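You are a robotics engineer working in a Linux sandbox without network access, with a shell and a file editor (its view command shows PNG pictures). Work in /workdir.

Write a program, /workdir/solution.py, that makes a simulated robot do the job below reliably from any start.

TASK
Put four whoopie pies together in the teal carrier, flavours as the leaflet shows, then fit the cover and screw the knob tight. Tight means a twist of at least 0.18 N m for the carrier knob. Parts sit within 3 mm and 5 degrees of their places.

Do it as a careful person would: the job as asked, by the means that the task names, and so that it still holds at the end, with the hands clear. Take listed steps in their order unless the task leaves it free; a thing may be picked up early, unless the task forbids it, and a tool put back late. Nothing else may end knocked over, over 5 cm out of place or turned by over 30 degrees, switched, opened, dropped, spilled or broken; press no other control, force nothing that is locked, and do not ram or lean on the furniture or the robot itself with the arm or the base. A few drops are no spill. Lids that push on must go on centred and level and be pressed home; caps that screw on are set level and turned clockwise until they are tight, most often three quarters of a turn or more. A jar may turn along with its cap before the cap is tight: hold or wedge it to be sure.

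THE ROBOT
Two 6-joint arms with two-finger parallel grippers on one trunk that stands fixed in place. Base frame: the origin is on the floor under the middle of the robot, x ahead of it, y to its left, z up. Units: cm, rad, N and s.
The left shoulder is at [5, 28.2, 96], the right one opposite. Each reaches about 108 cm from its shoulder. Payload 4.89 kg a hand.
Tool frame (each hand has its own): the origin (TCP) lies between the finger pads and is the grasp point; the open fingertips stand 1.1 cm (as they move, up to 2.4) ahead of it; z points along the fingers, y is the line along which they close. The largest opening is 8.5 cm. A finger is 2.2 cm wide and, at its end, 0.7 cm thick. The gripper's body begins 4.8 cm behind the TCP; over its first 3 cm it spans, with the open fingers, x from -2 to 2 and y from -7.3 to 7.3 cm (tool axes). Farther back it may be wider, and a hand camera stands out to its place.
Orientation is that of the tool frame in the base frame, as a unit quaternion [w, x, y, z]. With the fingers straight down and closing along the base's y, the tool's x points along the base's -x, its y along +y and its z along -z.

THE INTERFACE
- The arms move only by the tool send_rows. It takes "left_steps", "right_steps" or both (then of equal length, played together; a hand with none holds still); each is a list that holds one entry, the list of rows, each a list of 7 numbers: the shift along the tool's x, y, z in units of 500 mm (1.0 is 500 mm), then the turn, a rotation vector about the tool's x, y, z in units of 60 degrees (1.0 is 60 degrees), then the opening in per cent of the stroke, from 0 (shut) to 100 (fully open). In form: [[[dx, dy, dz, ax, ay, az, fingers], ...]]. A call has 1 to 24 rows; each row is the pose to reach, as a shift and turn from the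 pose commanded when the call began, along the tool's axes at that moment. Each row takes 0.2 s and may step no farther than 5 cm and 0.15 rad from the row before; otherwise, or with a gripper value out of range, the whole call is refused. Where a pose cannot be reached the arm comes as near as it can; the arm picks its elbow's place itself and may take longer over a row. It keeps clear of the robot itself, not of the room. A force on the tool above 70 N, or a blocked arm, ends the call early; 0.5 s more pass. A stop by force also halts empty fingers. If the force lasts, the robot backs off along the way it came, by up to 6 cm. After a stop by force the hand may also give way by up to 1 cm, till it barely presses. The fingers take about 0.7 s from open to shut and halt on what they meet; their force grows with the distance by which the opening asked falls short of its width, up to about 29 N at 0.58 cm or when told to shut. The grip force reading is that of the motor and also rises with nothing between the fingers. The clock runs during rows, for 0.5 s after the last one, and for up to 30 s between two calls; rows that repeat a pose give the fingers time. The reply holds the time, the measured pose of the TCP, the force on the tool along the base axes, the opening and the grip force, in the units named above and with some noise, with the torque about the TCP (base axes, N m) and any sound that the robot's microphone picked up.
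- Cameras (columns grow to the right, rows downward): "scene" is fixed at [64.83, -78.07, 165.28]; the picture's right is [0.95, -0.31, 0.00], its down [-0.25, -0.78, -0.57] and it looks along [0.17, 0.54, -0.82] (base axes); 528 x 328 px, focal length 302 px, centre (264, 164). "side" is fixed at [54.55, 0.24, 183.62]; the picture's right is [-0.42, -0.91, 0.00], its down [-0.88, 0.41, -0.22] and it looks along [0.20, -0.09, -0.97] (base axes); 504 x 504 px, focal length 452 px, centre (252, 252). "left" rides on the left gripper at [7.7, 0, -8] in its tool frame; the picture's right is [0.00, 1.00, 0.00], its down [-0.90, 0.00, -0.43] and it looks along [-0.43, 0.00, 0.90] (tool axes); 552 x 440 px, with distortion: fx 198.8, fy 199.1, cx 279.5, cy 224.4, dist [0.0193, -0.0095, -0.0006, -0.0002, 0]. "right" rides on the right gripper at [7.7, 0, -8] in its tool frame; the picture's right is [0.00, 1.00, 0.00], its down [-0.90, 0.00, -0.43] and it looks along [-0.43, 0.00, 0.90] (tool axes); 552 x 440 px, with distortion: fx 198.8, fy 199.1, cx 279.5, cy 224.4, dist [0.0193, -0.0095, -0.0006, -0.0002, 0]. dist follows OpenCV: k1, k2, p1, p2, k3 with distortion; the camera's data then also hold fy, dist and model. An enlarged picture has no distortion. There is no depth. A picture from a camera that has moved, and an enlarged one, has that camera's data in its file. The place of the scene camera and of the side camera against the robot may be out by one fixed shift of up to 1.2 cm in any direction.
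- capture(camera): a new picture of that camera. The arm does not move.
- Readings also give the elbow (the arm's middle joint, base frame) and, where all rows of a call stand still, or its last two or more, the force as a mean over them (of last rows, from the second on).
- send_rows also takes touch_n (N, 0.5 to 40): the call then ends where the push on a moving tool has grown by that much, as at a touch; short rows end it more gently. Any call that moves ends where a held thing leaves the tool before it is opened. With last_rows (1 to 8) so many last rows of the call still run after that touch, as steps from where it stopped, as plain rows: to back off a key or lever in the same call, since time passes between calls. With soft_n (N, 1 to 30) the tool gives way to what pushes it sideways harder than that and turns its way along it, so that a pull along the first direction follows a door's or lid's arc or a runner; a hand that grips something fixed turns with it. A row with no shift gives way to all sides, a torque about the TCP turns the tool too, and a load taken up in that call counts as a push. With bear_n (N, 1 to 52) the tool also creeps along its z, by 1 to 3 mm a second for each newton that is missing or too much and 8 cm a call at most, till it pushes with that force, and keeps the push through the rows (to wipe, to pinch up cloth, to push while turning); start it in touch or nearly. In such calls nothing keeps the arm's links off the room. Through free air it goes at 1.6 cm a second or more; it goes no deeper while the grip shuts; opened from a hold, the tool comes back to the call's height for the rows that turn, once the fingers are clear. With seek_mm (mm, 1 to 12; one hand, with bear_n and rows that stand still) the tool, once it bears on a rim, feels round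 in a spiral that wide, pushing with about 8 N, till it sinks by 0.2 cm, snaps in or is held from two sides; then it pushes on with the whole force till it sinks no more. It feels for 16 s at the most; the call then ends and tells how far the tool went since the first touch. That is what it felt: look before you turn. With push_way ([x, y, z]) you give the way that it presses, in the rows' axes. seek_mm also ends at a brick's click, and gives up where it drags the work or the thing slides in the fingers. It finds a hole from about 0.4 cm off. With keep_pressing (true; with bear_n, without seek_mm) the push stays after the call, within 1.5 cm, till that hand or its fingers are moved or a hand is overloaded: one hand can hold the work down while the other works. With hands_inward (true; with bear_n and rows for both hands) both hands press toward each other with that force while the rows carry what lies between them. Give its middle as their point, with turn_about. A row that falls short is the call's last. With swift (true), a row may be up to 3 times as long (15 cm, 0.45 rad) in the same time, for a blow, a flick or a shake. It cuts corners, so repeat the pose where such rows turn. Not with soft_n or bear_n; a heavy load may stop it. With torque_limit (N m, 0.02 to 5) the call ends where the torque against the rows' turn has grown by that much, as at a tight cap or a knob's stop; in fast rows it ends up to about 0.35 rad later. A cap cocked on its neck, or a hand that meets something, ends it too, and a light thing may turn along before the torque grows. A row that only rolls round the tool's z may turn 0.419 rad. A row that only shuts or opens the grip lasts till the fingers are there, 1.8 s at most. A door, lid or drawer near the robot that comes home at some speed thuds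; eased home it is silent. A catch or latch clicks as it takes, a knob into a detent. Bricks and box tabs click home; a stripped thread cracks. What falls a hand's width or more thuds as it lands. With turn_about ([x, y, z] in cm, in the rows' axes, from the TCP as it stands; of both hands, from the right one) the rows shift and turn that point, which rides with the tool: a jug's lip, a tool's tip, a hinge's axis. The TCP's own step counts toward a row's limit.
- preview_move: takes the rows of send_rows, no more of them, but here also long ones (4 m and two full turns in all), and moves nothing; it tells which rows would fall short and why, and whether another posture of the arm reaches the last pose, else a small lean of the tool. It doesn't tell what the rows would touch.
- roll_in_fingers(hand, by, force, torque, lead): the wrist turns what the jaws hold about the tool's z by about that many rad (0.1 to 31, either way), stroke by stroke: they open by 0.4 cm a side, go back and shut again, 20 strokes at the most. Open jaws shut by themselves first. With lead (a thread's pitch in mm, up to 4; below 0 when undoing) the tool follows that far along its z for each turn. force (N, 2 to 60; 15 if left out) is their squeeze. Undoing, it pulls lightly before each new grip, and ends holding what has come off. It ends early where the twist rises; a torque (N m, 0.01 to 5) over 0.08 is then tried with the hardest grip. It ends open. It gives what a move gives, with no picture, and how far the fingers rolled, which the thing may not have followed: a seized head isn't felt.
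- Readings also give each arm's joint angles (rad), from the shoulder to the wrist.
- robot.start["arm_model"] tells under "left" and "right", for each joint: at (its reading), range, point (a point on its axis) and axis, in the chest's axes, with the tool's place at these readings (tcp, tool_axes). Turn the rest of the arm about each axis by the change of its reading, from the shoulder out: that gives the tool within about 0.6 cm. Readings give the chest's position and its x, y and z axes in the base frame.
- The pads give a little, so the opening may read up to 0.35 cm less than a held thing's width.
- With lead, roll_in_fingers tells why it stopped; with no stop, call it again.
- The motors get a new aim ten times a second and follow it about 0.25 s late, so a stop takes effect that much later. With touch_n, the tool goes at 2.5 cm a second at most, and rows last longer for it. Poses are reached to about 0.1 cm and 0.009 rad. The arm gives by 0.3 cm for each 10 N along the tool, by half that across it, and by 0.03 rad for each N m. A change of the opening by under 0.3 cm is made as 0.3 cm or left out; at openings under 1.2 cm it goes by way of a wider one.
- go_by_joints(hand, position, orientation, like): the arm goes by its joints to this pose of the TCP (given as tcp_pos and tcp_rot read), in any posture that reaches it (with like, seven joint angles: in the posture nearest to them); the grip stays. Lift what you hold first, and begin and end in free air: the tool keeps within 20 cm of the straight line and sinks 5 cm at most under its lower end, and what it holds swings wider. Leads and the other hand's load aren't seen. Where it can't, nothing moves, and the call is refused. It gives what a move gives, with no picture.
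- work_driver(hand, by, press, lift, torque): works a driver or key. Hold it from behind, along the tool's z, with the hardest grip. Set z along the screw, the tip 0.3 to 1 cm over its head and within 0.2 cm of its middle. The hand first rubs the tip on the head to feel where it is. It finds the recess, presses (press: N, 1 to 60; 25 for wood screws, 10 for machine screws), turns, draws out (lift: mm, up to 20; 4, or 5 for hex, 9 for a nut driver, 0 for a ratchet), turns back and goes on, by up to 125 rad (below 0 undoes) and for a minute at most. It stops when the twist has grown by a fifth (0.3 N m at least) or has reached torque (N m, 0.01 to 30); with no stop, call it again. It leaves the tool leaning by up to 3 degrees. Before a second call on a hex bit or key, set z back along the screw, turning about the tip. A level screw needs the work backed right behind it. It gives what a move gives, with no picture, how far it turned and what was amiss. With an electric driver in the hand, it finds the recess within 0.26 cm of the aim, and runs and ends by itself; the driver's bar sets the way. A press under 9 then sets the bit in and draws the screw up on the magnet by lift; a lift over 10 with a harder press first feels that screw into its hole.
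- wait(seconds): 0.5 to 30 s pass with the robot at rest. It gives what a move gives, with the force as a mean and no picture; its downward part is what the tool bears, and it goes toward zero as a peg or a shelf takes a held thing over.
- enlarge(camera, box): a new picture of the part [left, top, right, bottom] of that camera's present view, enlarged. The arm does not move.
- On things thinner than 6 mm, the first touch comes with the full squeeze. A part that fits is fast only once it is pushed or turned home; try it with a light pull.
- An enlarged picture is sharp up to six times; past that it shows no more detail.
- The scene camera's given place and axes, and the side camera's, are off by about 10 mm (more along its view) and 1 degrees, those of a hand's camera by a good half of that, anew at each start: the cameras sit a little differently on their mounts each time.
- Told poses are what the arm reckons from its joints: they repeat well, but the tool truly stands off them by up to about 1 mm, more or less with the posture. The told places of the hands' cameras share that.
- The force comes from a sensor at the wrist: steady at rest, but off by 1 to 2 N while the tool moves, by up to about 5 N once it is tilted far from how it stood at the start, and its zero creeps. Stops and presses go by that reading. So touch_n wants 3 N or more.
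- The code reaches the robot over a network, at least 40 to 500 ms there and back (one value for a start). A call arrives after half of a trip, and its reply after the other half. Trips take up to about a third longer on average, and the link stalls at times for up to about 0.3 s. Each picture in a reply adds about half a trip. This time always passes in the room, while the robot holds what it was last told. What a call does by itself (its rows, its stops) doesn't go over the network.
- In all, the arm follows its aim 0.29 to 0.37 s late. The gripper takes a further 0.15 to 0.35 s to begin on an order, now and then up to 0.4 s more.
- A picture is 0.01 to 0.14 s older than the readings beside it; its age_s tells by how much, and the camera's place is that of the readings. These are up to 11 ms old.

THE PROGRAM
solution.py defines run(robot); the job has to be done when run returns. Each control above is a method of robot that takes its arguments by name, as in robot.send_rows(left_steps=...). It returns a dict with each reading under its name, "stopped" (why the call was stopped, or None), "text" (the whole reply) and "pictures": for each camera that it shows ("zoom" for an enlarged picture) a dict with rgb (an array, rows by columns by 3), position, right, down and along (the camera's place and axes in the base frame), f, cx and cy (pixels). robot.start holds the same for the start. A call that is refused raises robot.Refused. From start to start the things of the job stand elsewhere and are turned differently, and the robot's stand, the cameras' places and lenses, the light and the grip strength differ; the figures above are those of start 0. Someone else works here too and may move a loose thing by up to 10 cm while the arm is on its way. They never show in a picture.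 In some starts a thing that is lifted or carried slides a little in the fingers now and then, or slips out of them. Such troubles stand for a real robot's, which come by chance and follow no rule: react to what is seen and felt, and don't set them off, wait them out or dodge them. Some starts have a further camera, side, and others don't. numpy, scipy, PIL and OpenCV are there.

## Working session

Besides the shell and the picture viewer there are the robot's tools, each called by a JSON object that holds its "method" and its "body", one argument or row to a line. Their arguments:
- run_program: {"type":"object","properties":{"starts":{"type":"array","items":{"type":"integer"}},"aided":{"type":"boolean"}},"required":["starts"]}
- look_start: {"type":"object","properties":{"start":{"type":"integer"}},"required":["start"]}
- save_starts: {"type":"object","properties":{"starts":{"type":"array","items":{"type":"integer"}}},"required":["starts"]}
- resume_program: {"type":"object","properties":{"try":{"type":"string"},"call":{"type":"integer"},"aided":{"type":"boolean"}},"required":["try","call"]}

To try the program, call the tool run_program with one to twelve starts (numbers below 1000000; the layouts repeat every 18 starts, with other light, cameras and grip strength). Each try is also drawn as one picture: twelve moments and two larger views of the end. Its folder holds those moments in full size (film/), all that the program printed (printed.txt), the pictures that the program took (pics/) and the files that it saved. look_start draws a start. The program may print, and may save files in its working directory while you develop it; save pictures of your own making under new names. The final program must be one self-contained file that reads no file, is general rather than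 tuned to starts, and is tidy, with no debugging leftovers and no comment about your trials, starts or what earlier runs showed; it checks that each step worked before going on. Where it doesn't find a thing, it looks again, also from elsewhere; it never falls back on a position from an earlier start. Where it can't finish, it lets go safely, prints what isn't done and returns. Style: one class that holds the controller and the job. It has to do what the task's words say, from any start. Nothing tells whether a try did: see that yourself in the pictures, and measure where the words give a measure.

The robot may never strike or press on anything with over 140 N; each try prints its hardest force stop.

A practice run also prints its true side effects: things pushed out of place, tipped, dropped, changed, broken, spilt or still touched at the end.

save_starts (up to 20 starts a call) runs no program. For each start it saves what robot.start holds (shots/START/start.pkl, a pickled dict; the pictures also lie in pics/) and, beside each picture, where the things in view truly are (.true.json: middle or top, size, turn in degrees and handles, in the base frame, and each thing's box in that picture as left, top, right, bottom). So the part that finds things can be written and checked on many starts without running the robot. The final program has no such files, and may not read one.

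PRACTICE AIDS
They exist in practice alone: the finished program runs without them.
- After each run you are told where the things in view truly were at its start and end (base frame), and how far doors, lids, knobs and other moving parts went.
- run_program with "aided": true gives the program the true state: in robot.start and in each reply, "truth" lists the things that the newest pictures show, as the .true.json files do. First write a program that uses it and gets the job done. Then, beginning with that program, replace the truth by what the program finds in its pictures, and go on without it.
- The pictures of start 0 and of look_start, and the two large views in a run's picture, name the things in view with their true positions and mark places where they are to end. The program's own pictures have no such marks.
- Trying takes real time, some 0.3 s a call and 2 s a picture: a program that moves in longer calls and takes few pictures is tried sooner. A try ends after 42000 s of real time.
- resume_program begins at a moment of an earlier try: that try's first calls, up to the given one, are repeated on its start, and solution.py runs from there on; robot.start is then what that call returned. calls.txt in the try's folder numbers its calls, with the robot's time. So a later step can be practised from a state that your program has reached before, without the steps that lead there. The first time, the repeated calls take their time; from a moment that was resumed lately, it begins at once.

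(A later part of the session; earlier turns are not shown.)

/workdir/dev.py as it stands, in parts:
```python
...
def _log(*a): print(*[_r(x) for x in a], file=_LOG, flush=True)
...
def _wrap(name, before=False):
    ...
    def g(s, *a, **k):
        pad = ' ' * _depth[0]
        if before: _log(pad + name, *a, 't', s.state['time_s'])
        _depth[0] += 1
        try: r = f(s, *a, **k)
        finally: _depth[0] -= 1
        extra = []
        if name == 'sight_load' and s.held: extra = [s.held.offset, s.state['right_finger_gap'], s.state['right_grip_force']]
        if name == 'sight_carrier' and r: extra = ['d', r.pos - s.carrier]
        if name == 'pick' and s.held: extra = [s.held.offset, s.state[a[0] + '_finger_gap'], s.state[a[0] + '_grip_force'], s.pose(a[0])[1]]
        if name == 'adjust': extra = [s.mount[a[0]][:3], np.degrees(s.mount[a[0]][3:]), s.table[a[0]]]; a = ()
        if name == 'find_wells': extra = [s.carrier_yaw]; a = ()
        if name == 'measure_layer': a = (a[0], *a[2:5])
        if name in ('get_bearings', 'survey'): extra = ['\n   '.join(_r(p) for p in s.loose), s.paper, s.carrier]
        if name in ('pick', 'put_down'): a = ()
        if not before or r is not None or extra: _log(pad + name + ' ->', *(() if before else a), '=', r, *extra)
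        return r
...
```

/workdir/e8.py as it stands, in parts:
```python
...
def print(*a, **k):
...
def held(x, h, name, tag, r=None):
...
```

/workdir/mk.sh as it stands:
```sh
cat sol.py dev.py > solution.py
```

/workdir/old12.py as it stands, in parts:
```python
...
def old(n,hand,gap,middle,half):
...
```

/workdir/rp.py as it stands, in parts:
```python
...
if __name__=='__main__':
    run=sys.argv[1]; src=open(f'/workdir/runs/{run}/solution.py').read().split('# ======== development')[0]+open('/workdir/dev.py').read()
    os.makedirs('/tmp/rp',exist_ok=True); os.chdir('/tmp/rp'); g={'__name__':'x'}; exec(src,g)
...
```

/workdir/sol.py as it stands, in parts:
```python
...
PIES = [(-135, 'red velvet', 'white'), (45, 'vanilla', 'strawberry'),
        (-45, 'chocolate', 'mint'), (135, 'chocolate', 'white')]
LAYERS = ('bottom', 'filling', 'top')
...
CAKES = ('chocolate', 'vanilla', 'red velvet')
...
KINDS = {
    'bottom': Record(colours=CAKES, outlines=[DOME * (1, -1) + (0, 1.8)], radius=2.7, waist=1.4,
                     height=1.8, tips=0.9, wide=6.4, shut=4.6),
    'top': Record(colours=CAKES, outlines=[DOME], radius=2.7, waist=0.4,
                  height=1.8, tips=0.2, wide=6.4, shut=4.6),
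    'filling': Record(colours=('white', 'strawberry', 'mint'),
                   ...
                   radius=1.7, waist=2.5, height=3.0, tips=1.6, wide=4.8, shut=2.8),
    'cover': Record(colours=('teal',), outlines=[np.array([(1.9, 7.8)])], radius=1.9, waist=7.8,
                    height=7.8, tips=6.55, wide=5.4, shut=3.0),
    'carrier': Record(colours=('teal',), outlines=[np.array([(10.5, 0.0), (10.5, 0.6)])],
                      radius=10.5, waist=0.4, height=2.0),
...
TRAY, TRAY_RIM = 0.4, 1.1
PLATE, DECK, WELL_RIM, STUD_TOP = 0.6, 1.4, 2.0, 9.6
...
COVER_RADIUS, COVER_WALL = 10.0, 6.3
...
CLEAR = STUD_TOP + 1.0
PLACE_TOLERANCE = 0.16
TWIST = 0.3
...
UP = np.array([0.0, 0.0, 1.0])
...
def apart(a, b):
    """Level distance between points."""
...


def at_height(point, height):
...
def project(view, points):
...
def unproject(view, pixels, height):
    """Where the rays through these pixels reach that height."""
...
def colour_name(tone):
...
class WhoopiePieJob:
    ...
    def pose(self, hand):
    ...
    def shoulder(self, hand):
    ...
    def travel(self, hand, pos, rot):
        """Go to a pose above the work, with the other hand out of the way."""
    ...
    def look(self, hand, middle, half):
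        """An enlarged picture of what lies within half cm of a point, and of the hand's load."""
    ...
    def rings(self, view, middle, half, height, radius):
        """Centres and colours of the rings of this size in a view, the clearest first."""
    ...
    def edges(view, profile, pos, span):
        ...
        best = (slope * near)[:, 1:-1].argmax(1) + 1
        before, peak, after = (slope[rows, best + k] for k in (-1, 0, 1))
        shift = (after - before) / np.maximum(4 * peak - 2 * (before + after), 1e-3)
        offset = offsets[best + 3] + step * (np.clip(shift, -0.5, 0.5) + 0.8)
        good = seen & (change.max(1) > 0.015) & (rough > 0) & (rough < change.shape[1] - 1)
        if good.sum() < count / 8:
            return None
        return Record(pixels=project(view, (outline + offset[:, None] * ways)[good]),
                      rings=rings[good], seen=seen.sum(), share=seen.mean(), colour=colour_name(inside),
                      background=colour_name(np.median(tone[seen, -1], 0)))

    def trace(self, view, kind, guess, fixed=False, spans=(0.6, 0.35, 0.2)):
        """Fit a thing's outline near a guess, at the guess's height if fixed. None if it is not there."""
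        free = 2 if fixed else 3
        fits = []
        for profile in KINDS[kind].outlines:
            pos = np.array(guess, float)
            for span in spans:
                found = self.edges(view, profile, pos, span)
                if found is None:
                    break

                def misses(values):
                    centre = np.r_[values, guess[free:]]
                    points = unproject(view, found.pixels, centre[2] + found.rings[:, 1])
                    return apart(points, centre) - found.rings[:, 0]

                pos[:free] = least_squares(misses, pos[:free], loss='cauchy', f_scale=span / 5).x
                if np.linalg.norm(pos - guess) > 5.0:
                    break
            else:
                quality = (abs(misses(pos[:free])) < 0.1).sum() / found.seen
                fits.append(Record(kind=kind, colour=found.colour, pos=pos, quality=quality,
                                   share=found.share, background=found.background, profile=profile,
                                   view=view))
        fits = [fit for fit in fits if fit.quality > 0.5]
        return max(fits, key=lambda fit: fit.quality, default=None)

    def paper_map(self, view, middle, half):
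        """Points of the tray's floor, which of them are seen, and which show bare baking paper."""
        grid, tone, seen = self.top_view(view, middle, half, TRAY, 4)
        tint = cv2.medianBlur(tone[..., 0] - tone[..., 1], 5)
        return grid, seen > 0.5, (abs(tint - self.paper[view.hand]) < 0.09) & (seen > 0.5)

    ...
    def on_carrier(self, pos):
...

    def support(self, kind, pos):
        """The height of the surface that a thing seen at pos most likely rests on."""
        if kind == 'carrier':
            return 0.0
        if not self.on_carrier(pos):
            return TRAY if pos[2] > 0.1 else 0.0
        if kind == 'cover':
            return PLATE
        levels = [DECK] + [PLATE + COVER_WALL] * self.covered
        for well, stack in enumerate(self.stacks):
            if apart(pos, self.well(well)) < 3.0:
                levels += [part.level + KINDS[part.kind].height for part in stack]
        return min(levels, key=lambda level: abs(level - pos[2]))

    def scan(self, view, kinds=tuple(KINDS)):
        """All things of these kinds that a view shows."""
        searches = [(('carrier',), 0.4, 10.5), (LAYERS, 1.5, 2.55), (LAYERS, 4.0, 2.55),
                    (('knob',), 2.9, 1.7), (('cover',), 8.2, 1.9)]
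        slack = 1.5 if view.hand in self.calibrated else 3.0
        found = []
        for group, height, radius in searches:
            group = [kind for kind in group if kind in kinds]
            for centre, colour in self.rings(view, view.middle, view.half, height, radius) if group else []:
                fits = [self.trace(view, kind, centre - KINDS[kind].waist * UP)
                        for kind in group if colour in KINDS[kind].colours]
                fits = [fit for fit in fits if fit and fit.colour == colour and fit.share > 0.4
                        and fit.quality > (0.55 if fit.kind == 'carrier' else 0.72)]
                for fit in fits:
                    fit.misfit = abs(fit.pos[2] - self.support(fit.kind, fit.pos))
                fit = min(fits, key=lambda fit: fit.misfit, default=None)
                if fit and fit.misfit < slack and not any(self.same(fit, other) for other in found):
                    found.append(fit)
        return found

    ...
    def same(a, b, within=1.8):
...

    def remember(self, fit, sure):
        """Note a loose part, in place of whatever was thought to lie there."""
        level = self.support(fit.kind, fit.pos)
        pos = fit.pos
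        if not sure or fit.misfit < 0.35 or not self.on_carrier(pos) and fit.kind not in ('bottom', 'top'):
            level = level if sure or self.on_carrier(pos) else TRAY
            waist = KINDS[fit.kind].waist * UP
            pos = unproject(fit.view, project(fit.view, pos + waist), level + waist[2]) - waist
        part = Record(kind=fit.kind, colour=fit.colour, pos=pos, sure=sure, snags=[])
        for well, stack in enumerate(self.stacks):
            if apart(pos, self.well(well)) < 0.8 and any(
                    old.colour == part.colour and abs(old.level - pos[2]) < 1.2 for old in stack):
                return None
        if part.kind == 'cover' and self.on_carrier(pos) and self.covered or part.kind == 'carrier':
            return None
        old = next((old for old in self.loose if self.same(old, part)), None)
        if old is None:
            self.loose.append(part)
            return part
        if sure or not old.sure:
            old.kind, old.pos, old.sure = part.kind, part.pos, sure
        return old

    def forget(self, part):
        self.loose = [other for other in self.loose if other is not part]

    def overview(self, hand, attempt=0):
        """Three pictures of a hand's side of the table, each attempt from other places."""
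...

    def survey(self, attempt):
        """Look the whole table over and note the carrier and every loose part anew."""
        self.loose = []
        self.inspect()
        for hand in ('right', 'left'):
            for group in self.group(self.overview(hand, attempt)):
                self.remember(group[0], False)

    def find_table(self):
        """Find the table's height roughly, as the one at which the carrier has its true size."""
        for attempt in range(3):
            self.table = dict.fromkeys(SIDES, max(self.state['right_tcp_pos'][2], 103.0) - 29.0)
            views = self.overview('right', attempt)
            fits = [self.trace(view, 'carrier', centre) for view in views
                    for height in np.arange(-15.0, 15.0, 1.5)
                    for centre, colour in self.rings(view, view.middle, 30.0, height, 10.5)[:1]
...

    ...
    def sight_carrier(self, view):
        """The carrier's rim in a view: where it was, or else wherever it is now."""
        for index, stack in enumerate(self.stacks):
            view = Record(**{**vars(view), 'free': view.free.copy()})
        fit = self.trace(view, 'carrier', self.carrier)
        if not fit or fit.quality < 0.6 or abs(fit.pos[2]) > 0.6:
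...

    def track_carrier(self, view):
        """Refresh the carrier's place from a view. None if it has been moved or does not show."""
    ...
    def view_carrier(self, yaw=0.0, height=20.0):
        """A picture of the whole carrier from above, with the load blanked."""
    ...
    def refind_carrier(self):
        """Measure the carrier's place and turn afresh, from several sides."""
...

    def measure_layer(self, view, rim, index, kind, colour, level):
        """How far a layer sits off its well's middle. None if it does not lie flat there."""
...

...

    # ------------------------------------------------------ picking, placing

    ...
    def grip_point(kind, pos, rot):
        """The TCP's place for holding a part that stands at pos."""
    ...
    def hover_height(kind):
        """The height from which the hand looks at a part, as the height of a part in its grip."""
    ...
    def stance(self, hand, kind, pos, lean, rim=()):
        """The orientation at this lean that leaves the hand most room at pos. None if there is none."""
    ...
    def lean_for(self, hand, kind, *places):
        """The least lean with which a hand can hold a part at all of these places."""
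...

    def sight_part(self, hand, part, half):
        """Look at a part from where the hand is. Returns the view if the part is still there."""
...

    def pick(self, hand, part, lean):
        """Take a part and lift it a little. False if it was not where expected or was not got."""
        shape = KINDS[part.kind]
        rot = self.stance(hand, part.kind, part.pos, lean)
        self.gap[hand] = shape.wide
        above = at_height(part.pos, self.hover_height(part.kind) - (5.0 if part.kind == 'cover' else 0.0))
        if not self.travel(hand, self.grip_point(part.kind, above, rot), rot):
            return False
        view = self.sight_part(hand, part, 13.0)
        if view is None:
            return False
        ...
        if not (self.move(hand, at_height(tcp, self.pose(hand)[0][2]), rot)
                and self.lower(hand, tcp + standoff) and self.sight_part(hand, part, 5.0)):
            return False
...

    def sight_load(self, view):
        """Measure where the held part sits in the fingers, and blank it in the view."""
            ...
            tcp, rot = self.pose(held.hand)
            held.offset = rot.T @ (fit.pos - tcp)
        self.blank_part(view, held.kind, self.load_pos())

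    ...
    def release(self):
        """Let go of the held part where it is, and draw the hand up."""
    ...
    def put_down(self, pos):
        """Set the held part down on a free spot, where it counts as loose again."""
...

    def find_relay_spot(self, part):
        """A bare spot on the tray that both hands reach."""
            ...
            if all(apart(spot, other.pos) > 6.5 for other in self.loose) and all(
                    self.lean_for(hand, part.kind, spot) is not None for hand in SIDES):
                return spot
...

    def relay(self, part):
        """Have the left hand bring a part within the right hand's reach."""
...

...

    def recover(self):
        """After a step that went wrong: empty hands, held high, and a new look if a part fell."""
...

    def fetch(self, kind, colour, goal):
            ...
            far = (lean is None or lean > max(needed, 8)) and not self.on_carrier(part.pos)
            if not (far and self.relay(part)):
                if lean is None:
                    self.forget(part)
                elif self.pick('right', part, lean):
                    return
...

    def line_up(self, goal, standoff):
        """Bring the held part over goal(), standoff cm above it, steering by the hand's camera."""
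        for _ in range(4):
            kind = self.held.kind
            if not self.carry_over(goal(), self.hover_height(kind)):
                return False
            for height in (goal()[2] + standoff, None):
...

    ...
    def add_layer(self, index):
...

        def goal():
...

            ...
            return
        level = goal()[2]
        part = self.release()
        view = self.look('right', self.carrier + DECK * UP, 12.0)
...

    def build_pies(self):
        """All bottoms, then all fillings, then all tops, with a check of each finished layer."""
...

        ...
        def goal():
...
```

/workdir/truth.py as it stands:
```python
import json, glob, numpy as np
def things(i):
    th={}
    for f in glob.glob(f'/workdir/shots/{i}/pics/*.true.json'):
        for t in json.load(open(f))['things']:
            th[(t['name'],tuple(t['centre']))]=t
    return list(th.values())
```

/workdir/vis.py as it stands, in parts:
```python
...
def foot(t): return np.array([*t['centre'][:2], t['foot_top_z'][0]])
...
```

```bash
cd /workdir; cp sol.py sol_v1.py; cat > /tmp/p1.py <<'EOF'
import re
s=open('/workdir/sol.py').read()
def rep(a,b,n=1):
    global s
    assert s.count(a)==n,(s.count(a),a)
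    s=s.replace(a,b)
def between(a,b,new):
    global s
    i=s.index(a); j=s.index(b,i)
    s=s[:i]+new+s[j:]

rep("""    'cover': Record(colours=('teal',), outlines=[np.array([(1.9, 7.8)])], radius=1.9, waist=7.8,
                    height=7.8, tips=6.55, wide=5.4, shut=3.0),""",
"""    'cover': Record(colours=('teal',),
                    outlines=[np.array([(1.9, 6.3), (1.9, 7.8)]), np.array([(1.9, 7.8)])],
                    radius=1.9, waist=7.6, height=7.8, tips=6.55, wide=5.4, shut=3.0),""")
rep("""                      rings=rings[good], seen=seen.sum(), share=seen.mean(), colour=colour_name(inside),
                      background=colour_name(np.median(tone[seen, -1], 0)))""",
"""                      rings=rings[good], seen=seen.sum(), share=seen.mean(),
                      colour=colour_name(inside))""")
rep("""share=found.share, background=found.background, profile=profile,
                                   view=view))""","""share=found.share, profile=profile, view=view))""")
rep("""        tint = cv2.medianBlur(tone[..., 0] - tone[..., 1], 5)
        return grid, seen > 0.5, (abs(tint - self.paper[view.hand]) < 0.09) & (seen > 0.5)""",
"""        warmer = cv2.medianBlur(tone[..., 0] - tone[..., 1], 5) - self.paper[view.hand]
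        return grid, seen > 0.5, (warmer > -0.06) & (warmer < 0.1) & (seen > 0.5)""")

between("    def support(self, kind, pos):","    def scan(", '''    def support(self, kind, pos):
        """The height of the surface that a thing seen at pos most likely rests on."""
        if kind == 'carrier':
            return 0.0
        if not self.on_carrier(pos):
            return TRAY if pos[2] > -0.1 or kind in ('filling', 'knob') else 0.0
        if kind == 'cover':
            return PLATE
        levels = [DECK] + [PLATE + COVER_WALL] * self.covered
        for well, stack in enumerate(self.stacks):
            if apart(pos, self.well(well)) < 3.0:
                levels += [layer.level + KINDS[layer.kind].height for layer in stack]
        return min(levels, key=lambda level: abs(level - pos[2]))

    def misfit(self, fit):
        """How far a sighted thing seems to float over, or sink into, what it rests on."""
        return abs(fit.pos[2] - self.support(fit.kind, fit.pos))

''')
rep("""                for fit in fits:
                    fit.misfit = abs(fit.pos[2] - self.support(fit.kind, fit.pos))
                fit = min(fits, key=lambda fit: fit.misfit, default=None)
                if fit and fit.misfit < slack and not any(self.same(fit, other) for other in found):
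""","""                fit = min(fits, key=self.misfit, default=None)
                if fit and self.misfit(fit) < slack and not any(self.same(fit, old) for old in found):
""")
between("    def remember(self, fit, sure):","    def forget(", '''    def merge(self, fits):
        """One sighting out of several: it lies where their rays meet, which tells bottom from top."""
        weights, targets = [], []
        for fit in fits:
            waist = fit.pos + KINDS[fit.kind].waist * UP
            distance = np.linalg.norm(waist - fit.view.pos)
            ray = (waist - fit.view.pos) / distance
            trust = KINDS[fit.kind].radius / distance
            weights.append((np.eye(3) - (1 - trust) * np.outer(ray, ray)) / distance)
            targets.append(weights[-1] @ waist)
        waist = np.linalg.lstsq(np.vstack(weights), np.concatenate(targets), rcond=None)[0]
        first = fits[0]
        kinds = ('bottom', 'top') if first.colour in CAKES else (first.kind,)
        return min((Record(kind=kind, colour=first.colour, pos=waist - KINDS[kind].waist * UP,
                           view=first.view) for kind in kinds), key=self.misfit)

    def is_fitted(self, fit):
        """Whether a sighting shows the carrier or something that is already in place in it."""
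        if fit.kind == 'cover':
            looks_like_well = not all(self.stacks)
            return apart(fit.pos, self.carrier) < 19.0 and (self.covered or looks_like_well)
        return fit.kind == 'carrier' or any(
            stack and stack[-1].colour == fit.colour and apart(fit.pos, self.well(index)) < 1.2
            for index, stack in enumerate(self.stacks))

    def remember(self, fit, sure):
        """Note a loose part, in place of whatever was thought to lie there."""
        if self.is_fitted(fit):
            return None
        pos, waist = fit.pos, KINDS[fit.kind].waist * UP
        if not self.on_carrier(pos) or self.misfit(fit) < 0.35:
            level = self.support(fit.kind, pos)
            pos = unproject(fit.view, project(fit.view, pos + waist), level + waist[2]) - waist
        part = next((old for old in self.loose if self.same(old, fit)), None)
        if part is None:
            part = Record(colour=fit.colour, sure=False, snags=[])
            self.loose = [old for old in self.loose if apart(old.pos, pos) > 3.0] + [part]
        if sure or not part.sure:
            part.kind, part.pos, part.sure = fit.kind, pos, sure
        return part

''')
between("    def survey(self, attempt):","    def find_table(", '''    def survey(self, attempt, hands=('right', 'left')):
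        """Look the table over for loose parts."""
        self.inspect()
        for hand in hands:
            for group in self.group(self.overview(hand, attempt)):
                self.remember(self.merge(group), False)

''')
rep("""                self.remember(group[0], False)
                if group[0].kind in LAYERS:""","""                self.remember(self.merge(group), False)
                if group[0].kind in LAYERS:""")
rep("""        for index, stack in enumerate(self.stacks):
            view = Record(**{**vars(view), 'free': view.free.copy()})
""","")
between("    def measure_layer(","    # ------------------------------------------------------ picking", '''    def measure_layer(self, view, rim, index):
        """How far a pie's upper layer sits off its well's middle. None if it does not lie there."""
        layer = self.stacks[index][-1]
        guess = self.well(index) + (rim.pos[2] + layer.level) * UP
        fit = self.trace(view, layer.kind, guess)
        if not fit or fit.colour != layer.colour or abs(fit.pos[2] - guess[2]) > 0.7:
            return None
        fit = self.trace(view, layer.kind, at_height(fit.pos, guess[2]), fixed=True, spans=(0.35, 0.2))
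        return at_height(fit.pos - guess, 0.0) if fit and fit.quality > 0.7 else None

    def sits_right(self, index, tolerance):
        """Whether a pie's upper layer is centred on its well and on the layer below."""
        *below, layer = self.stacks[index]
        return all(apart(layer.offset, offset) < tolerance
                   for offset in [0.0] + [other.offset for other in below[-1:]])

    def inspect(self, indices=range(len(PIES)), view=None):
        """Check the upper layer of these pies. One that sits wrong counts as loose again."""
        doubtful = {index: [] for index in indices if self.stacks[index] and not self.covered}
        for yaw in (0, 60, -60, 30):
            view = view or self.view_carrier(yaw)
            rim = self.track_carrier(view)
            if rim is None:
                self.refind_carrier()
            for index, offsets in list(doubtful.items()) if rim else []:
                offset = self.measure_layer(view, rim, index)
                if offset is not None:
                    offsets.append(offset)
                    self.stacks[index][-1].offset = np.mean(offsets, 0)
                    if self.sits_right(index, PLACE_TOLERANCE * (1.0 if len(offsets) > 1 else 0.75)):
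                        del doubtful[index]
            if not doubtful:
                return True
            view = None
        for index in doubtful:
            layer = self.stacks[index].pop()
            self.loose.append(Record(kind=layer.kind, colour=layer.colour, sure=False, snags=[],
                                     pos=self.well(index) + layer.offset + layer.level * UP))
        return False

''')
rep("PLACE_TOLERANCE = 0.16","PLACE_TOLERANCE = 0.22")

between("    def sight_part(","    def pick(", '''    def sight_part(self, hand, part, kind, half):
        """Look at a part from where the hand is. Returns the view if it is there and of that kind."""
        before = part.pos
        view = self.look(hand, part.pos + KINDS[kind].waist * UP, half)
        seen = [self.remember(fit, apart(fit.pos, before) < 1.8)
                for fit in self.scan(view, LAYERS + ('knob', 'cover'))]
        if not any(other is part for other in seen):
            self.forget(part)
            return None
        return view if part.kind == kind and apart(part.pos, before) < 1.0 else None

''')
rep("""    def pick(self, hand, part, lean):
        \"\"\"Take a part and lift it a little. False if it was not where expected or was not got.\"\"\"
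        shape = KINDS[part.kind]
        rot = self.stance(hand, part.kind, part.pos, lean)
        self.gap[hand] = shape.wide
        above = at_height(part.pos, self.hover_height(part.kind) - (5.0 if part.kind == 'cover' else 0.0))
        if not self.travel(hand, self.grip_point(part.kind, above, rot), rot):
            return False
        view = self.sight_part(hand, part, 13.0)
""","""    def pick(self, hand, part, kind, lean):
        \"\"\"Grip a part. False if it was not what or where it was thought to be, or was not got.\"\"\"
        shape = KINDS[kind]
        rot = self.stance(hand, kind, part.pos, lean)
        self.gap[hand] = shape.wide
        above = at_height(part.pos, self.hover_height(kind) - (5.0 if kind == 'cover' else 0.0))
        if not self.travel(hand, self.grip_point(kind, above, rot), rot):
            return False
        view = self.sight_part(hand, part, kind, 13.0)
""")
rep("self.sight_part(hand, part, 5.0)","self.sight_part(hand, part, kind, 5.0)")
i=s.index("    def pick("); j=s.index("    def sight_load(")
s=s[:i]+s[i:j].replace("part.kind","kind")+s[j:]
rep("held.offset = rot.T @ (fit.pos - tcp)\n","held.offset = rot.T @ (fit.pos - tcp) * (1, 0, 1)\n")
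rep("def find_relay_spot(self, part):","def find_relay_spot(self, part, kind):")
rep("self.lean_for(hand, part.kind, spot)","self.lean_for(hand, kind, spot)")
between("    def relay(self, part):","    def recover(", '''    def relay(self, part, kind):
        """Have the left hand bring a part within the right hand's reach. False if it cannot."""
        if self.lean_for('left', kind, part.pos) is None:
            return False
        self.relay_spot = spot = self.find_relay_spot(part, kind)
        lean = None if spot is None else self.lean_for('left', kind, part.pos, spot)
        if lean is None:
            return False
        if self.pick('left', part, kind, lean):
            self.put_down(spot)
        return True

    def choose(self, kind, colour):
        """The loose part to use next; the table is searched again if none is known."""
        for attempt in range(4):
            parts = [part for part in self.loose if part.colour == colour and (
                part.kind == kind or colour in CAKES and not part.sure and attempt > 0)]
            if parts:
                return min(parts, key=lambda part: (part.kind != kind, not self.on_carrier(part.pos),
                                                    apart(part.pos, self.shoulder('right'))))
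            if attempt < 3:
                self.survey(attempt)
        raise RuntimeError(f'no {colour} {kind} can be found')

''')
rep("self.relay(part))","self.relay(part, kind))")
rep("self.pick('right', part, lean)","self.pick('right', part, kind, lean)")
rep("""        for _ in range(4):
            kind = self.held.kind
""","""        kind = self.held.kind
        for _ in range(3):
""")
between("        level = goal()[2]\n        part = self.release()","    def build_pies(", '''        stack.append(Record(kind=kind, colour=colour, level=goal()[2], offset=np.zeros(3)))
        self.release()
        self.inspect([index], self.look('right', self.carrier + DECK * UP, 12.0))

''')
open('/workdir/sol.py','w').write(s)
d=open('/workdir/dev.py').read()
d=d.replace("if name == 'measure_layer': a = (a[0], *a[2:5])","if name == 'measure_layer': a = (a[0], a[2])")
d=d.replace("if before: _log(pad + name, *a, 't', s.state['time_s'])","if before: _log(pad + name, *(a if name != 'inspect' else a[:1]), 't', s.state['time_s'])")
open('/workdir/dev.py','w').write(d)
EOF
python /tmp/p1.py && sh mk.sh && python -c "import sol" && python - <<'EOF'
import sys; sys.path.insert(0,'/workdir')
from old12 import *
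import time
for hand,ns in (('right',(25,26,27)),('left',(28,29,30))):
    V=[]
    for n in ns:
        job,v=old(n,hand,8.5,(76,0,1.5),38); v.middle=at_height(job.pose(hand)[0],1.5); V.append(v)
    t=time.time()
    for g in job.group(V):
        m=job.merge(g); print(hand,m.kind,m.colour,m.pos.round(2),[f.kind[:3] for f in g],job.is_fitted(m))
    print(time.time()-t)
from truth import things
from vis import kind,foot
for t in things(9):
    if kind(t): print(t['name'],kind(t),(foot(t)-[0,0,74]).round(2))
EOF
```

```text
right top chocolate [73.35 26.08 -0.09] ['top', 'top'] False
right top vanilla [73.13 17.39  0.59] ['bot', 'top'] False
right top chocolate [81.98 25.83  0.56] ['bot', 'top'] False
right knob white [90.56 25.57 -0.44] ['kno', 'kno'] False
right top vanilla [90.22  8.22 -0.63] ['top', 'top'] False
1.8107404708862305
left carrier teal [ 78.6  -12.27   0.2 ] ['car', 'car', 'car'] True
left bottom red velvet [73.02  8.53  0.35] ['bot', 'bot'] False
left bottom vanilla [73.32 17.14  0.39] ['bot', 'bot'] False
left bottom chocolate [81.76  8.24  0.5 ] ['bot', 'bot', 'bot'] False
left top chocolate [81.88 16.81  0.62] ['top', 'bot'] False
left top chocolate [73.61 25.67  0.65] ['top', 'bot'] False
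left bottom chocolate [82.15 25.35  0.57] ['bot', 'bot'] False
left bottom vanilla [ 9.028e+01  7.930e+00 -8.000e-02] ['top', 'bot', 'top'] False
1.908308744430542
pie carrier carrier [ 78.4 -12.    0. ]
chocolate cake cap bottom [81.6  8.4  0.4]
marshmallow filling filling [ 81.6 -33.    0.4]
chocolate cake cap top [81.9 16.9  0.4]
red velvet cake cap bottom [73.   8.7  0.4]
marshmallow filling filling [ 64.5 -40.3   0.4]
red velvet cake cap top [90.5 16.6  0.4]
chocolate cake cap bottom [82.2 25.5  0.4]
mint filling filling [ 64.8 -32.3   0.4]
chocolate cake cap top [73.6 25.8  0.4]
vanilla cake cap bottom [73.3 17.3  0.4]
strawberry filling filling [ 73.1 -32.7   0.4]
vanilla cake cap top [90.2  8.   0.4]
carrier cover hub [ 77.8 -49.2   0.4]
carrier knob knob [90.8 25.2  0.4]
```

```bash
cd /workdir; cat > /tmp/ed.py <<'EOF'
s=open('/workdir/sol.py').read()
def rep(a,b,n=1):
    global s
    assert s.count(a)==n,(s.count(a),a)
    s=s.replace(a,b)
def between(a,b,new):
    global s
    i=s.index(a); j=s.index(b,i)
    s=s[:i]+new+s[j:]
def save(): open('/workdir/sol.py','w').write(s)
EOF
cp /tmp/ed.py ed.py; cat > /tmp/p2.py <<'EOF'
exec(open('/workdir/ed.py').read())
between("    def merge(self, fits):","    def is_fitted(", '''    def merge(self, fits):
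        """One sighting out of several: it lies where their rays meet, which tells bottom from top."""
        first, options = fits[0], []
        for kind in ('bottom', 'top') if first.colour in CAKES else (first.kind,):
            waist = KINDS[kind].waist * UP
            weights, targets = [], []
            for fit in fits:
                point = fit.pos + KINDS[fit.kind].waist * UP
                refit = self.trace(fit.view, kind, point - waist) if kind != fit.kind else None
                point = refit.pos + waist if refit else point
                distance = np.linalg.norm(point - fit.view.pos)
                ray = (point - fit.view.pos) / distance
                trust = KINDS[kind].radius / distance
                weights.append((np.eye(3) - (1 - trust) * np.outer(ray, ray)) / distance)
                targets.append(weights[-1] @ point)
            point = np.linalg.lstsq(np.vstack(weights), np.concatenate(targets), rcond=None)[0]
            options.append(Record(kind=kind, colour=first.colour, pos=point - waist, view=first.view))
        return min(options, key=self.misfit)

''')
save()
EOF
python /tmp/p2.py; python - <<'EOF'
import sys; sys.path.insert(0,'/workdir')
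from old12 import *
import time
for hand,ns in (('left',(26,27,28)),('left',(28,29,30)),('left',range(10,19))):
    V=[]
    for n in ns:
        job,v=old(n,hand,8.5,(76,0,1.5),38); v.middle=at_height(job.pose(hand)[0],1.5); V.append(v)
    print([job.pose(hand)[0].round()])
    for g in job.group(V):
        m=job.merge(g); print(hand,m.kind,m.colour,np.round(m.pos,2).tolist(),[f.kind[:1] for f in g],job.is_fitted(m))
EOF
```

```text
[array([76.,  8., 29.])]
left bottom red velvet [73.03, 8.54, 0.36] ['b', 'b'] False
left top chocolate [73.65, 25.77, 0.49] ['b', 'b', 'b'] False
left bottom vanilla [73.33, 17.15, 0.39] ['b', 'b', 'b'] False
left bottom chocolate [81.6, 8.26, 0.4] ['b', 'b'] False
left bottom chocolate [82.24, 25.46, 0.38] ['b', 'b', 'b'] False
left top chocolate [81.94, 16.85, 0.5] ['b', 'b'] False
left top vanilla [90.25, 7.93, 0.48] ['t', 't', 't'] False
[array([ 80., -12.,  20.])]
left carrier teal [78.6, -12.27, 0.2] ['c', 'c', 'c'] True
left bottom red velvet [73.02, 8.53, 0.35] ['b', 'b'] False
left bottom vanilla [73.32, 17.14, 0.39] ['b', 'b'] False
left bottom chocolate [81.76, 8.24, 0.5] ['b', 'b', 'b'] False
left top chocolate [81.88, 16.82, 0.61] ['t', 'b'] False
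left top chocolate [73.61, 25.68, 0.63] ['t', 'b'] False
left bottom chocolate [82.15, 25.35, 0.57] ['b', 'b'] False
left top vanilla [90.33, 7.92, 0.79] ['t', 'b', 't'] False
[array([82., 17., 16.])]
left top chocolate [73.65, 25.77, 0.46] ['t', 't', 't', 't', 't', 'b', 'b', 'b', 'b'] False
left bottom red velvet [73.02, 8.52, 0.33] ['b', 'b', 'b', 'b', 'b', 'b', 'b', 'b'] False
left bottom vanilla [73.33, 17.14, 0.34] ['b', 'b', 'b', 'b', 'b', 'b', 'b', 'b', 'b'] False
left bottom chocolate [81.64, 8.22, 0.36] ['b', 'b', 'b', 'b', 'b', 'b', 'b', 'b'] False
left bottom chocolate [82.25, 25.45, 0.37] ['b', 'b', 'b', 'b', 'b', 'b', 'b', 'b', 'b'] False
left top chocolate [81.96, 16.84, 0.47] ['t', 't', 't', 't', 't', 't', 't', 'b'] False
left knob white [90.87, 25.14, 0.45] ['k', 'k', 'k', 'k', 'k'] False
left top vanilla [90.27, 7.91, 0.47] ['t', 't', 't', 't', 'b', 't', 't', 't', 't'] False
left top red velvet [90.59, 16.53, 0.46] ['t', 't', 't', 't', 't', 't'] False
```

```bash
cd /workdir; sh mk.sh; python -c "
import ast;ast.parse(open('solution.py').read())"; python -m pyflakes sol.py 2>/dev/null
```

```text
(no output)
```

{"method": "run_program", "body": {
  "starts": [9,3,10,14],
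  "aided": true
}}

```text
start 9: the program ran to its end; ended at 511 s after 245 calls; force stops 0; side effects: none; picture: runs/013_start9/film.png
truly, at the start (base frame, cm): pie carrier middle [78.4, -12.0, 78.8], turned -106.0 degrees; chocolate cake cap middle [81.6, 8.4, 75.3], turned 178.0 degrees; marshmallow filling middle [81.6, -33.0, 75.0], turned -92.0 degrees; chocolate cake cap middle [81.9, 16.9, 75.3], turned -92.0 degrees; red velvet cake cap middle [73.0, 8.7, 75.3], turned -142.0 degrees; marshmallow filling middle [64.5, -40.3, 75.0], turned -92.0 degrees; red velvet cake cap middle [90.5, 16.6, 75.3], turned -22.0 degrees; chocolate cake cap middle [82.2, 25.5, 75.3], turned -102.0 degrees; mint filling middle [64.8, -32.3, 75.0], turned -92.0 degrees; chocolate cake cap middle [73.6, 25.8, 75.3], turned 48.0 degrees; vanilla cake cap middle [73.3, 17.3, 75.3], turned -62.0 degrees; strawberry filling middle [73.1, -32.7, 75.0], turned -92.0 degrees; vanilla cake cap middle [90.2, 8.0, 75.3], turned 118.0 degrees; carrier cover middle [77.8, -49.2, 78.3], turned -92.0 degrees; carrier knob middle [90.8, 25.2, 75.9], turned -92.0 degrees; filling tray middle [74.6, -44.2, 74.5], turned -92.0 degrees
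truly, at the end (base frame, cm): pie carrier middle [78.4, -12.0, 78.8], turned -106.0 degrees; chocolate cake cap middle [81.3, -17.3, 76.3], turned 158.0 degrees; marshmallow filling middle [75.4, -6.7, 77.8], turned -148.0 degrees; chocolate cake cap middle [81.9, 16.9, 75.3], turned -92.0 degrees; red velvet cake cap middle [73.2, -14.9, 76.3], turned -141.0 degrees; marshmallow filling middle [73.0, -14.9, 77.8], turned -93.0 degrees; red velvet cake cap middle [90.5, 16.6, 75.3], turned -22.0 degrees; chocolate cake cap middle [75.6, -6.7, 76.3], turned -120.0 degrees; mint filling middle [81.3, -17.3, 77.8], turned -107.0 degrees; chocolate cake cap middle [73.6, 25.8, 75.3], turned 48.0 degrees; vanilla cake cap middle [83.7, -9.1, 76.3], turned -63.0 degrees; strawberry filling middle [83.7, -9.1, 77.8], turned -57.0 degrees; vanilla cake cap middle [90.2, 8.0, 75.3], turned 118.0 degrees; carrier cover middle [77.8, -49.2, 78.3], turned -92.0 degrees; carrier knob middle [90.8, 25.2, 75.9], turned -92.0 degrees; filling tray middle [74.6, -44.2, 74.5], turned -92.0 degrees
Stopped: the place of the filling is out of reach. Not done: 5 of the 12 pie layers, the cover, the knob.

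start 3: the program ran to its end; ended at 759 s after 441 calls; force stops 0; side effects: none; picture: runs/013_start3/film.png
truly, at the start (base frame, cm): pie carrier middle [82.8, -12.9, 78.8], turned -79.0 degrees; chocolate cake cap middle [82.4, 10.2, 75.3], turned -176.0 degrees; marshmallow filling middle [91.6, -37.7, 75.0], turned -97.0 degrees; chocolate cake cap middle [81.8, 18.8, 75.3], turned -86.0 degrees; red velvet cake cap middle [73.8, 9.6, 75.3], turned -136.0 degrees; marshmallow filling middle [74.0, -43.7, 75.0], turned -97.0 degrees; red velvet cake cap middle [90.3, 19.5, 75.3], turned -16.0 degrees; chocolate cake cap middle [81.1, 27.4, 75.3], turned -96.0 degrees; mint filling middle [74.9, -35.7, 75.0], turned -97.0 degrees; chocolate cake cap middle [72.5, 26.7, 75.3], turned 54.0 degrees; vanilla cake cap middle [73.2, 18.2, 75.3], turned -56.0 degrees; strawberry filling middle [83.2, -36.7, 75.0], turned -97.0 degrees; vanilla cake cap middle [91.0, 10.9, 75.3], turned 124.0 degrees; carrier cover middle [86.7, -53.5, 78.3], turned -97.0 degrees; carrier knob middle [89.7, 28.1, 75.9], turned -86.0 degrees; cake tray middle [81.8, 18.8, 74.5], turned -86.0 degrees
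truly, at the end (base frame, cm): pie carrier middle [82.8, -12.9, 78.8], turned -79.0 degrees; chocolate cake cap middle [87.8, -16.1, 76.3], turned -82.0 degrees; marshmallow filling middle [77.9, -9.6, 77.8], turned -134.0 degrees; chocolate cake cap middle [81.8, 18.8, 75.3], turned -86.0 degrees; red velvet cake cap middle [79.5, -17.8, 76.3], turned -125.0 degrees; marshmallow filling middle [79.5, -17.7, 77.8], turned -82.0 degrees; red velvet cake cap middle [90.3, 19.5, 75.3], turned -16.0 degrees; chocolate cake cap middle [77.9, -9.4, 76.3], turned -98.0 degrees; mint filling middle [87.8, -16.1, 77.8], turned -97.0 degrees; chocolate cake cap middle [72.5, 26.7, 75.3], turned 54.0 degrees; vanilla cake cap middle [86.2, -7.9, 76.3], turned -40.0 degrees; strawberry filling middle [86.1, -7.8, 77.8], turned -52.0 degrees; vanilla cake cap middle [91.0, 10.9, 75.3], turned 124.0 degrees; carrier cover middle [86.7, -53.5, 78.3], turned -97.0 degrees; carrier knob middle [89.7, 28.1, 75.9], turned -86.0 degrees; filling tray middle [83.8, -48.4, 74.5], turned -97.0 degrees
Stopped: no chocolate bottom can be found. Not done: 6 of the 12 pie layers, the cover, the knob.

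start 10: the program ran to its end; ended at 601 s after 317 calls; force stops 0; side effects: none; picture: runs/013_start10/film.png
truly, at the start (base frame, cm): pie carrier middle [79.8, -16.4, 78.8], turned -99.0 degrees; chocolate cake cap middle [74.9, 7.7, 75.3], turned 164.0 degrees; marshmallow filling middle [84.5, -35.2, 75.0], turned -87.0 degrees; chocolate cake cap middle [77.2, 16.0, 75.3], turned -106.0 degrees; red velvet cake cap middle [66.6, 10.0, 75.3], turned -156.0 degrees; marshmallow filling middle [68.1, -44.0, 75.0], turned -87.0 degrees; red velvet cake cap middle [85.5, 13.7, 75.3], turned -36.0 degrees; chocolate cake cap middle [79.5, 24.3, 75.3], turned -116.0 degrees; mint filling middle [67.7, -36.0, 75.0], turned -87.0 degrees; chocolate cake cap middle [71.2, 26.6, 75.3], turned 34.0 degrees; vanilla cake cap middle [68.9, 18.3, 75.3], turned -76.0 degrees; strawberry filling middle [76.0, -35.6, 75.0], turned -87.0 degrees; vanilla cake cap middle [83.2, 5.4, 75.3], turned 104.0 degrees; carrier cover middle [82.2, -51.6, 78.3], turned -87.0 degrees; carrier knob middle [87.8, 22.0, 75.9], turned -106.0 degrees
truly, at the end (base frame, cm): pie carrier middle [79.8, -16.4, 78.8], turned -99.0 degrees; chocolate cake cap middle [83.3, -21.2, 76.3], turned 160.0 degrees; marshmallow filling middle [76.2, -11.5, 77.8], turned -139.0 degrees; chocolate cake cap middle [77.2, 16.0, 75.3], turned -106.0 degrees; red velvet cake cap middle [74.9, -19.9, 76.3], turned -156.0 degrees; marshmallow filling middle [74.8, -19.9, 77.8], turned -87.0 degrees; red velvet cake cap middle [85.5, 13.7, 75.3], turned -36.0 degrees; chocolate cake cap middle [76.3, -11.3, 76.3], turned -120.0 degrees; mint filling middle [83.3, -21.2,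 77.8], turned -87.0 degrees; chocolate cake cap middle [71.2, 26.6, 75.3], turned 34.0 degrees; vanilla cake cap middle [84.6, -12.8, 76.3], turned -75.0 degrees; strawberry filling middle [84.5, -12.8, 77.8], turned -65.0 degrees; vanilla cake cap middle [83.2, 5.4, 75.3], turned 104.0 degrees; carrier cover middle [82.2, -51.6, 78.3], turned -87.0 degrees; carrier knob middle [87.8, 22.0, 75.9], turned -106.0 degrees; filling tray middle [78.5, -47.0, 74.5], turned -87.0 degrees
Stopped: the place of the top is out of reach. Not done: 4 of the 12 pie layers, the cover, the knob.

start 14: the program ran to its end; ended at 476 s after 277 calls; force stops 0; side effects: none; picture: runs/013_start14/film.png
truly, at the start (base frame, cm): pie carrier middle [77.2, -14.5, 78.8], turned -87.0 degrees; chocolate cake cap middle [74.6, 10.5, 75.3], turned 169.0 degrees; marshmallow filling middle [82.1, -31.6, 75.0], turned -89.0 degrees; chocolate cake cap middle [76.1, 18.9, 75.3], turned -101.0 degrees; red velvet cake cap middle [66.1, 12.1, 75.3], turned -151.0 degrees; marshmallow filling middle [65.5, -39.9, 75.0], turned -89.0 degrees; red velvet cake cap middle [84.6, 17.3, 75.3], turned -31.0 degrees; chocolate cake cap middle [77.7, 27.4, 75.3], turned -111.0 degrees; mint filling middle [65.3, -31.9, 75.0], turned -89.0 degrees; chocolate cake cap middle [69.3, 29.0, 75.3], turned 39.0 degrees; vanilla cake cap middle [67.7, 20.5, 75.3], turned -71.0 degrees; strawberry filling middle [73.6, -31.8, 75.0], turned -89.0 degrees; vanilla cake cap middle [83.0, 8.9, 75.3], turned 109.0 degrees; carrier cover middle [79.3, -48.0, 78.3], turned -89.0 degrees; carrier knob middle [86.2, 25.8, 75.9], turned -101.0 degrees; cake tray middle [76.1, 18.9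, 74.5], turned -101.0 degrees
truly, at the end (base frame, cm): pie carrier middle [77.2, -14.5, 78.8], turned -87.0 degrees; chocolate cake cap middle [81.6, -18.6, 76.3], turned 168.0 degrees; marshmallow filling middle [82.1, -31.6, 75.0], turned -89.0 degrees; chocolate cake cap middle [76.1, 18.9, 75.3], turned -101.0 degrees; red velvet cake cap middle [73.2, -18.9, 76.3], turned -151.0 degrees; marshmallow filling middle [65.5, -39.9, 75.0], turned -89.0 degrees; red velvet cake cap middle [84.6, 17.3, 75.3], turned -31.0 degrees; chocolate cake cap middle [69.8, 0.5, 74.9], turned -102.0 degrees; mint filling middle [65.3, -31.9, 75.0], turned -89.0 degrees; chocolate cake cap middle [69.3, 29.0, 75.3], turned 39.0 degrees; vanilla cake cap middle [81.2, -10.0, 76.3], turned -72.0 degrees; strawberry filling middle [73.6, -31.8, 75.0], turned -89.0 degrees; vanilla cake cap middle [83.0, 8.9, 75.3], turned 109.0 degrees; carrier cover middle [79.3, -48.0, 78.3], turned -89.0 degrees; carrier knob middle [86.2, 25.8, 75.9], turned -101.0 degrees; filling tray middle [75.8, -43.2, 74.5], turned -89.0 degrees
Stopped: no chocolate bottom can be found. Not done: 9 of the 12 pie layers, the cover, the knob.
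```

```bash
cd /workdir; ls runs | tail -5; ls runs/013_start9 runs/013_start9/pics | head -20; cat > lg.sh <<'EOF'
#!/bin/sh
# lg.sh RUN [from] [to] : compact log
cut -c1-${W:-170} runs/$1/log.txt | sed -n "${2:-1},${3:-9999}p"
EOF
for s in 9 3 10 14; do wc -l runs/013_start$s/log.txt; grep -E "END|TRUTH" runs/013_start$s/log.txt | grep -vE "foot 74\.4" | cut -c1-150; done
```

```text
012_start9
013_start10
013_start14
013_start3
013_start9
runs/013_start9:
calls.txt
film
film.png
log.txt
pics
printed.txt
snaps.pkl
solution.py

runs/013_start9/pics:
000_left.json
000_left.png
000_right.json
000_right.png
000_scene.json
000_scene.png
000_side.json
000_side.png
003_zoom.json
160 runs/013_start9/log.txt
END t 510.60 calls 245 pics 67 real 520.83
329 runs/013_start3/log.txt
END t 759.40 calls 441 pics 142 real 766.94
242 runs/013_start10/log.txt
END t 600.80 calls 317 pics 95 real 621.31
226 runs/013_start14/log.txt
END t 475.80 calls 277 pics 93 real 479.22
```

```bash
cd /workdir; sh lg.sh 013_start9 | grep -v "sight_carrier" | awk 'NR>20' | cut -c1-140 | tail -75
```

```text
  sight_part -> left <chocolate s=True bottom [82.2, 25.45, 0.4]> bottom 5.00 = view36
 pick -> = True [-0.07, -0.0, 3.08] 4.77 3.10 yaw0 lean-0
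 put_down [73.25, 8.66, 0.4] t 239.60
  release -> = <bottom chocolate [73.25, 8.68, 0.42] s=True>
 recover t 255.00
 pick right <bottom chocolate [73.25, 8.68, 0.42] s=True> bottom 0 t 255.00
  sight_part -> right <bottom chocolate [73.19, 8.75, 0.4] s=True> bottom 13.00 = view37
  sight_part -> right <bottom chocolate [73.16, 8.76, 0.4] s=True> bottom 5.00 = view38
 pick -> = True [0.08, -0.0, 3.1] 4.77 2.80 yaw0 lean0
 sight_load -> view39 = None [0.06, 0.0, 3.1] 4.71 3.20
 sight_load -> view40 = None [0.02, 0.0, 3.1] 4.71 2.90
 release -> = <bottom chocolate [75.54, -6.76, 1.4] s=True>
 inspect [3] t 301.40
  measure_layer -> view41 3 = [-0.01, 0.06, 0.0]
 inspect -> = True
inspect t 301.40
 measure_layer -> view42 0 = [0.03, 0.04, 0.0]
 measure_layer -> view42 1 = [0.01, 0.13, 0.0]
 measure_layer -> view42 2 = [0.03, 0.01, 0.0]
 measure_layer -> view42 3 = [0.0, 0.05, 0.0]
inspect -> = True
add_layer 0 t 303.90
 pick right <white s=False filling [64.47, -40.33, 0.4]> filling 0 t 303.90
  sight_part -> right <white s=True filling [64.48, -40.29, 0.4]> filling 13.00 = view43
  sight_part -> right <white s=True filling [64.53, -40.23, 0.4]> filling 5.00 = view44
 pick -> = True [-0.02, 0.0, 2.52] 4.48 2.90 yaw-0 lean-0
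 sight_load -> view45 = None [-0.1, 0.0, 2.52] 4.45 3.10
 sight_load -> view46 = None [-0.11, 0.0, 2.52] 4.45 2.80
 release -> = <filling white [73.17, -14.91, 3.26] s=True>
 inspect [0] t 349.40
  measure_layer -> view47 0 = [-0.12, 0.03, 0.0]
 inspect -> = True
add_layer 1 t 349.40
 pick right <strawberry s=False filling [73.13, -32.71, 0.4]> filling 0 t 349.40
  sight_part -> right <strawberry s=True filling [73.13, -32.65, 0.4]> filling 13.00 = view48
  sight_part -> right <strawberry s=True filling [73.13, -32.66, 0.4]> filling 5.00 = view49
 pick -> = True [-0.0, -0.0, 2.52] 4.45 3.20 yaw-35 lean-0
 sight_load -> view50 = None [-0.01, 0.0, 2.52] 4.45 3.00
 sight_load -> view51 = None [-0.03, 0.0, 2.52] 4.45 2.90
 release -> = <filling strawberry [83.74, -9.12, 3.2] s=True>
 inspect [1] t 391.30
  measure_layer -> view52 1 = [0.03, 0.05, 0.0]
 inspect -> = True
add_layer 2 t 391.30
 pick right <mint s=False filling [64.78, -32.35, 0.4]> filling 0 t 391.30
  sight_part -> right <mint s=True filling [64.83, -32.27, 0.4]> filling 13.00 = view53
  sight_part -> right <mint s=True filling [64.81, -32.23, 0.4]> filling 5.00 = view54
 pick -> = True [-0.06, -0.0, 2.51] 4.45 3.30 yaw-0 lean0
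 sight_load -> view55 = None [-0.05, 0.0, 2.51] 4.45 2.80
 sight_load -> view56 = None [-0.02, 0.0, 2.51] 4.45 3.00
 release -> = <filling mint [81.25, -17.31, 3.19] s=True>
 inspect [2] t 431.60
  measure_layer -> view57 2 = [0.01, 0.01, 0.0]
 inspect -> = True
add_layer 3 t 431.60
 pick right <white s=False filling [81.66, -32.99, 0.4]> filling 0 t 431.60
  sight_part -> right <white s=True filling [81.58, -32.96, 0.4]> filling 13.00 = view58
  sight_part -> right <white s=True filling [81.55, -32.93, 0.4]> filling 5.00 = view59
 pick -> = True [-0.0, -0.0, 2.46] 4.45 3.10 yaw40 lean0
 sight_load -> view60 = None [0.01, 0.0, 2.46] 4.41 2.60
 sight_load -> view61 = None [-0.03, 0.0, 2.46] 4.41 1.50
 release -> = <filling white [75.48, -6.74, 3.23] s=True>
 inspect [3] t 472.10
  measure_layer -> view62 3 = None
  measure_layer -> view63 3 = None
  measure_layer -> view64 3 = None
  measure_layer -> view65 3 = None
 inspect -> = False
add_layer 3 t 485.30
 pick right <filling white s=False [75.52, -6.75, 3.2]> filling 0 t 485.30
  sight_part -> right <filling white s=True [74.67, -6.44, 4.49]> filling 13.00 = view66
  sight_part -> right <filling white s=True [74.41, -6.47, 4.38]> filling 5.00 = view67
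 pick -> = False
 recover t 503.60
END t 510.60 calls 245 pics 67 real 520.83
```

```bash
cd /workdir; ls -la runs/013_start9 | head -12; cat runs/013_start9/printed.txt; tail -3 runs/013_start9/log.txt | cut -c1-200; ls runs/013_start9/pics | sed -n '9,20p' | tr '\n' ' '; head -12 runs/013_start9/calls.txt | cut -c1-200; cat runs/013_start9/pics/003_zoom.json | tr -d ' \n' | cut -c1-600
```

```text
total 1868
drwxr-xr-x  4 agent agent    4096 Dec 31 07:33 .
drwxr-xr-x 24 agent agent    4096 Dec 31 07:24 ..
-rw-r--r--  1 agent agent    5099 Jan  1  1970 calls.txt
drwxr-xr-x  2 agent agent    4096 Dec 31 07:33 film
-rw-r--r--  1 agent agent 1489727 Jan  1  1970 film.png
-rw-r--r--  1 agent agent    9854 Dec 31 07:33 log.txt
drwxr-xr-x  2 agent agent    4096 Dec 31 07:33 pics
-rw-r--r--  1 agent agent     106 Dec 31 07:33 printed.txt
-rw-r--r--  1 agent agent  316876 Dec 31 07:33 snaps.pkl
-rw-r--r--  1 agent agent   60287 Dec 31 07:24 solution.py
Stopped: the place of the filling is out of reach. Not done: 5 of the 12 pie layers, the cover, the knob.
 pick -> = False
 recover t 503.60
END t 510.60 calls 245 pics 67 real 520.83
003_zoom.json 003_zoom.png 006_zoom.json 006_zoom.png 008_zoom.json 008_zoom.png 011_zoom.json 011_zoom.png 013_zoom.json 013_zoom.png 016_zoom.json 016_zoom.png 1 1.7 s send_rows
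2 3.9 s send_rows
3 4.2 s enlarge
4 6.8 s send_rows
5 7.1 s enlarge
6 10.7 s send_rows
7 11.0 s enlarge
8 18.4 s send_rows
9 18.8 s enlarge
10 21.5 s send_rows
11 21.9 s enlarge
12 25.1 s send_rows
{"position":[68.29,-25.99,115.23],"right":[0.0011,1.0,0.0002],"down":[0.9024,-0.0011,0.4308],"along":[0.4308,-0.0002,-0.9024],"f":307.5,"cx":276.5,"cy":344.7,"age_s":0.03}
```

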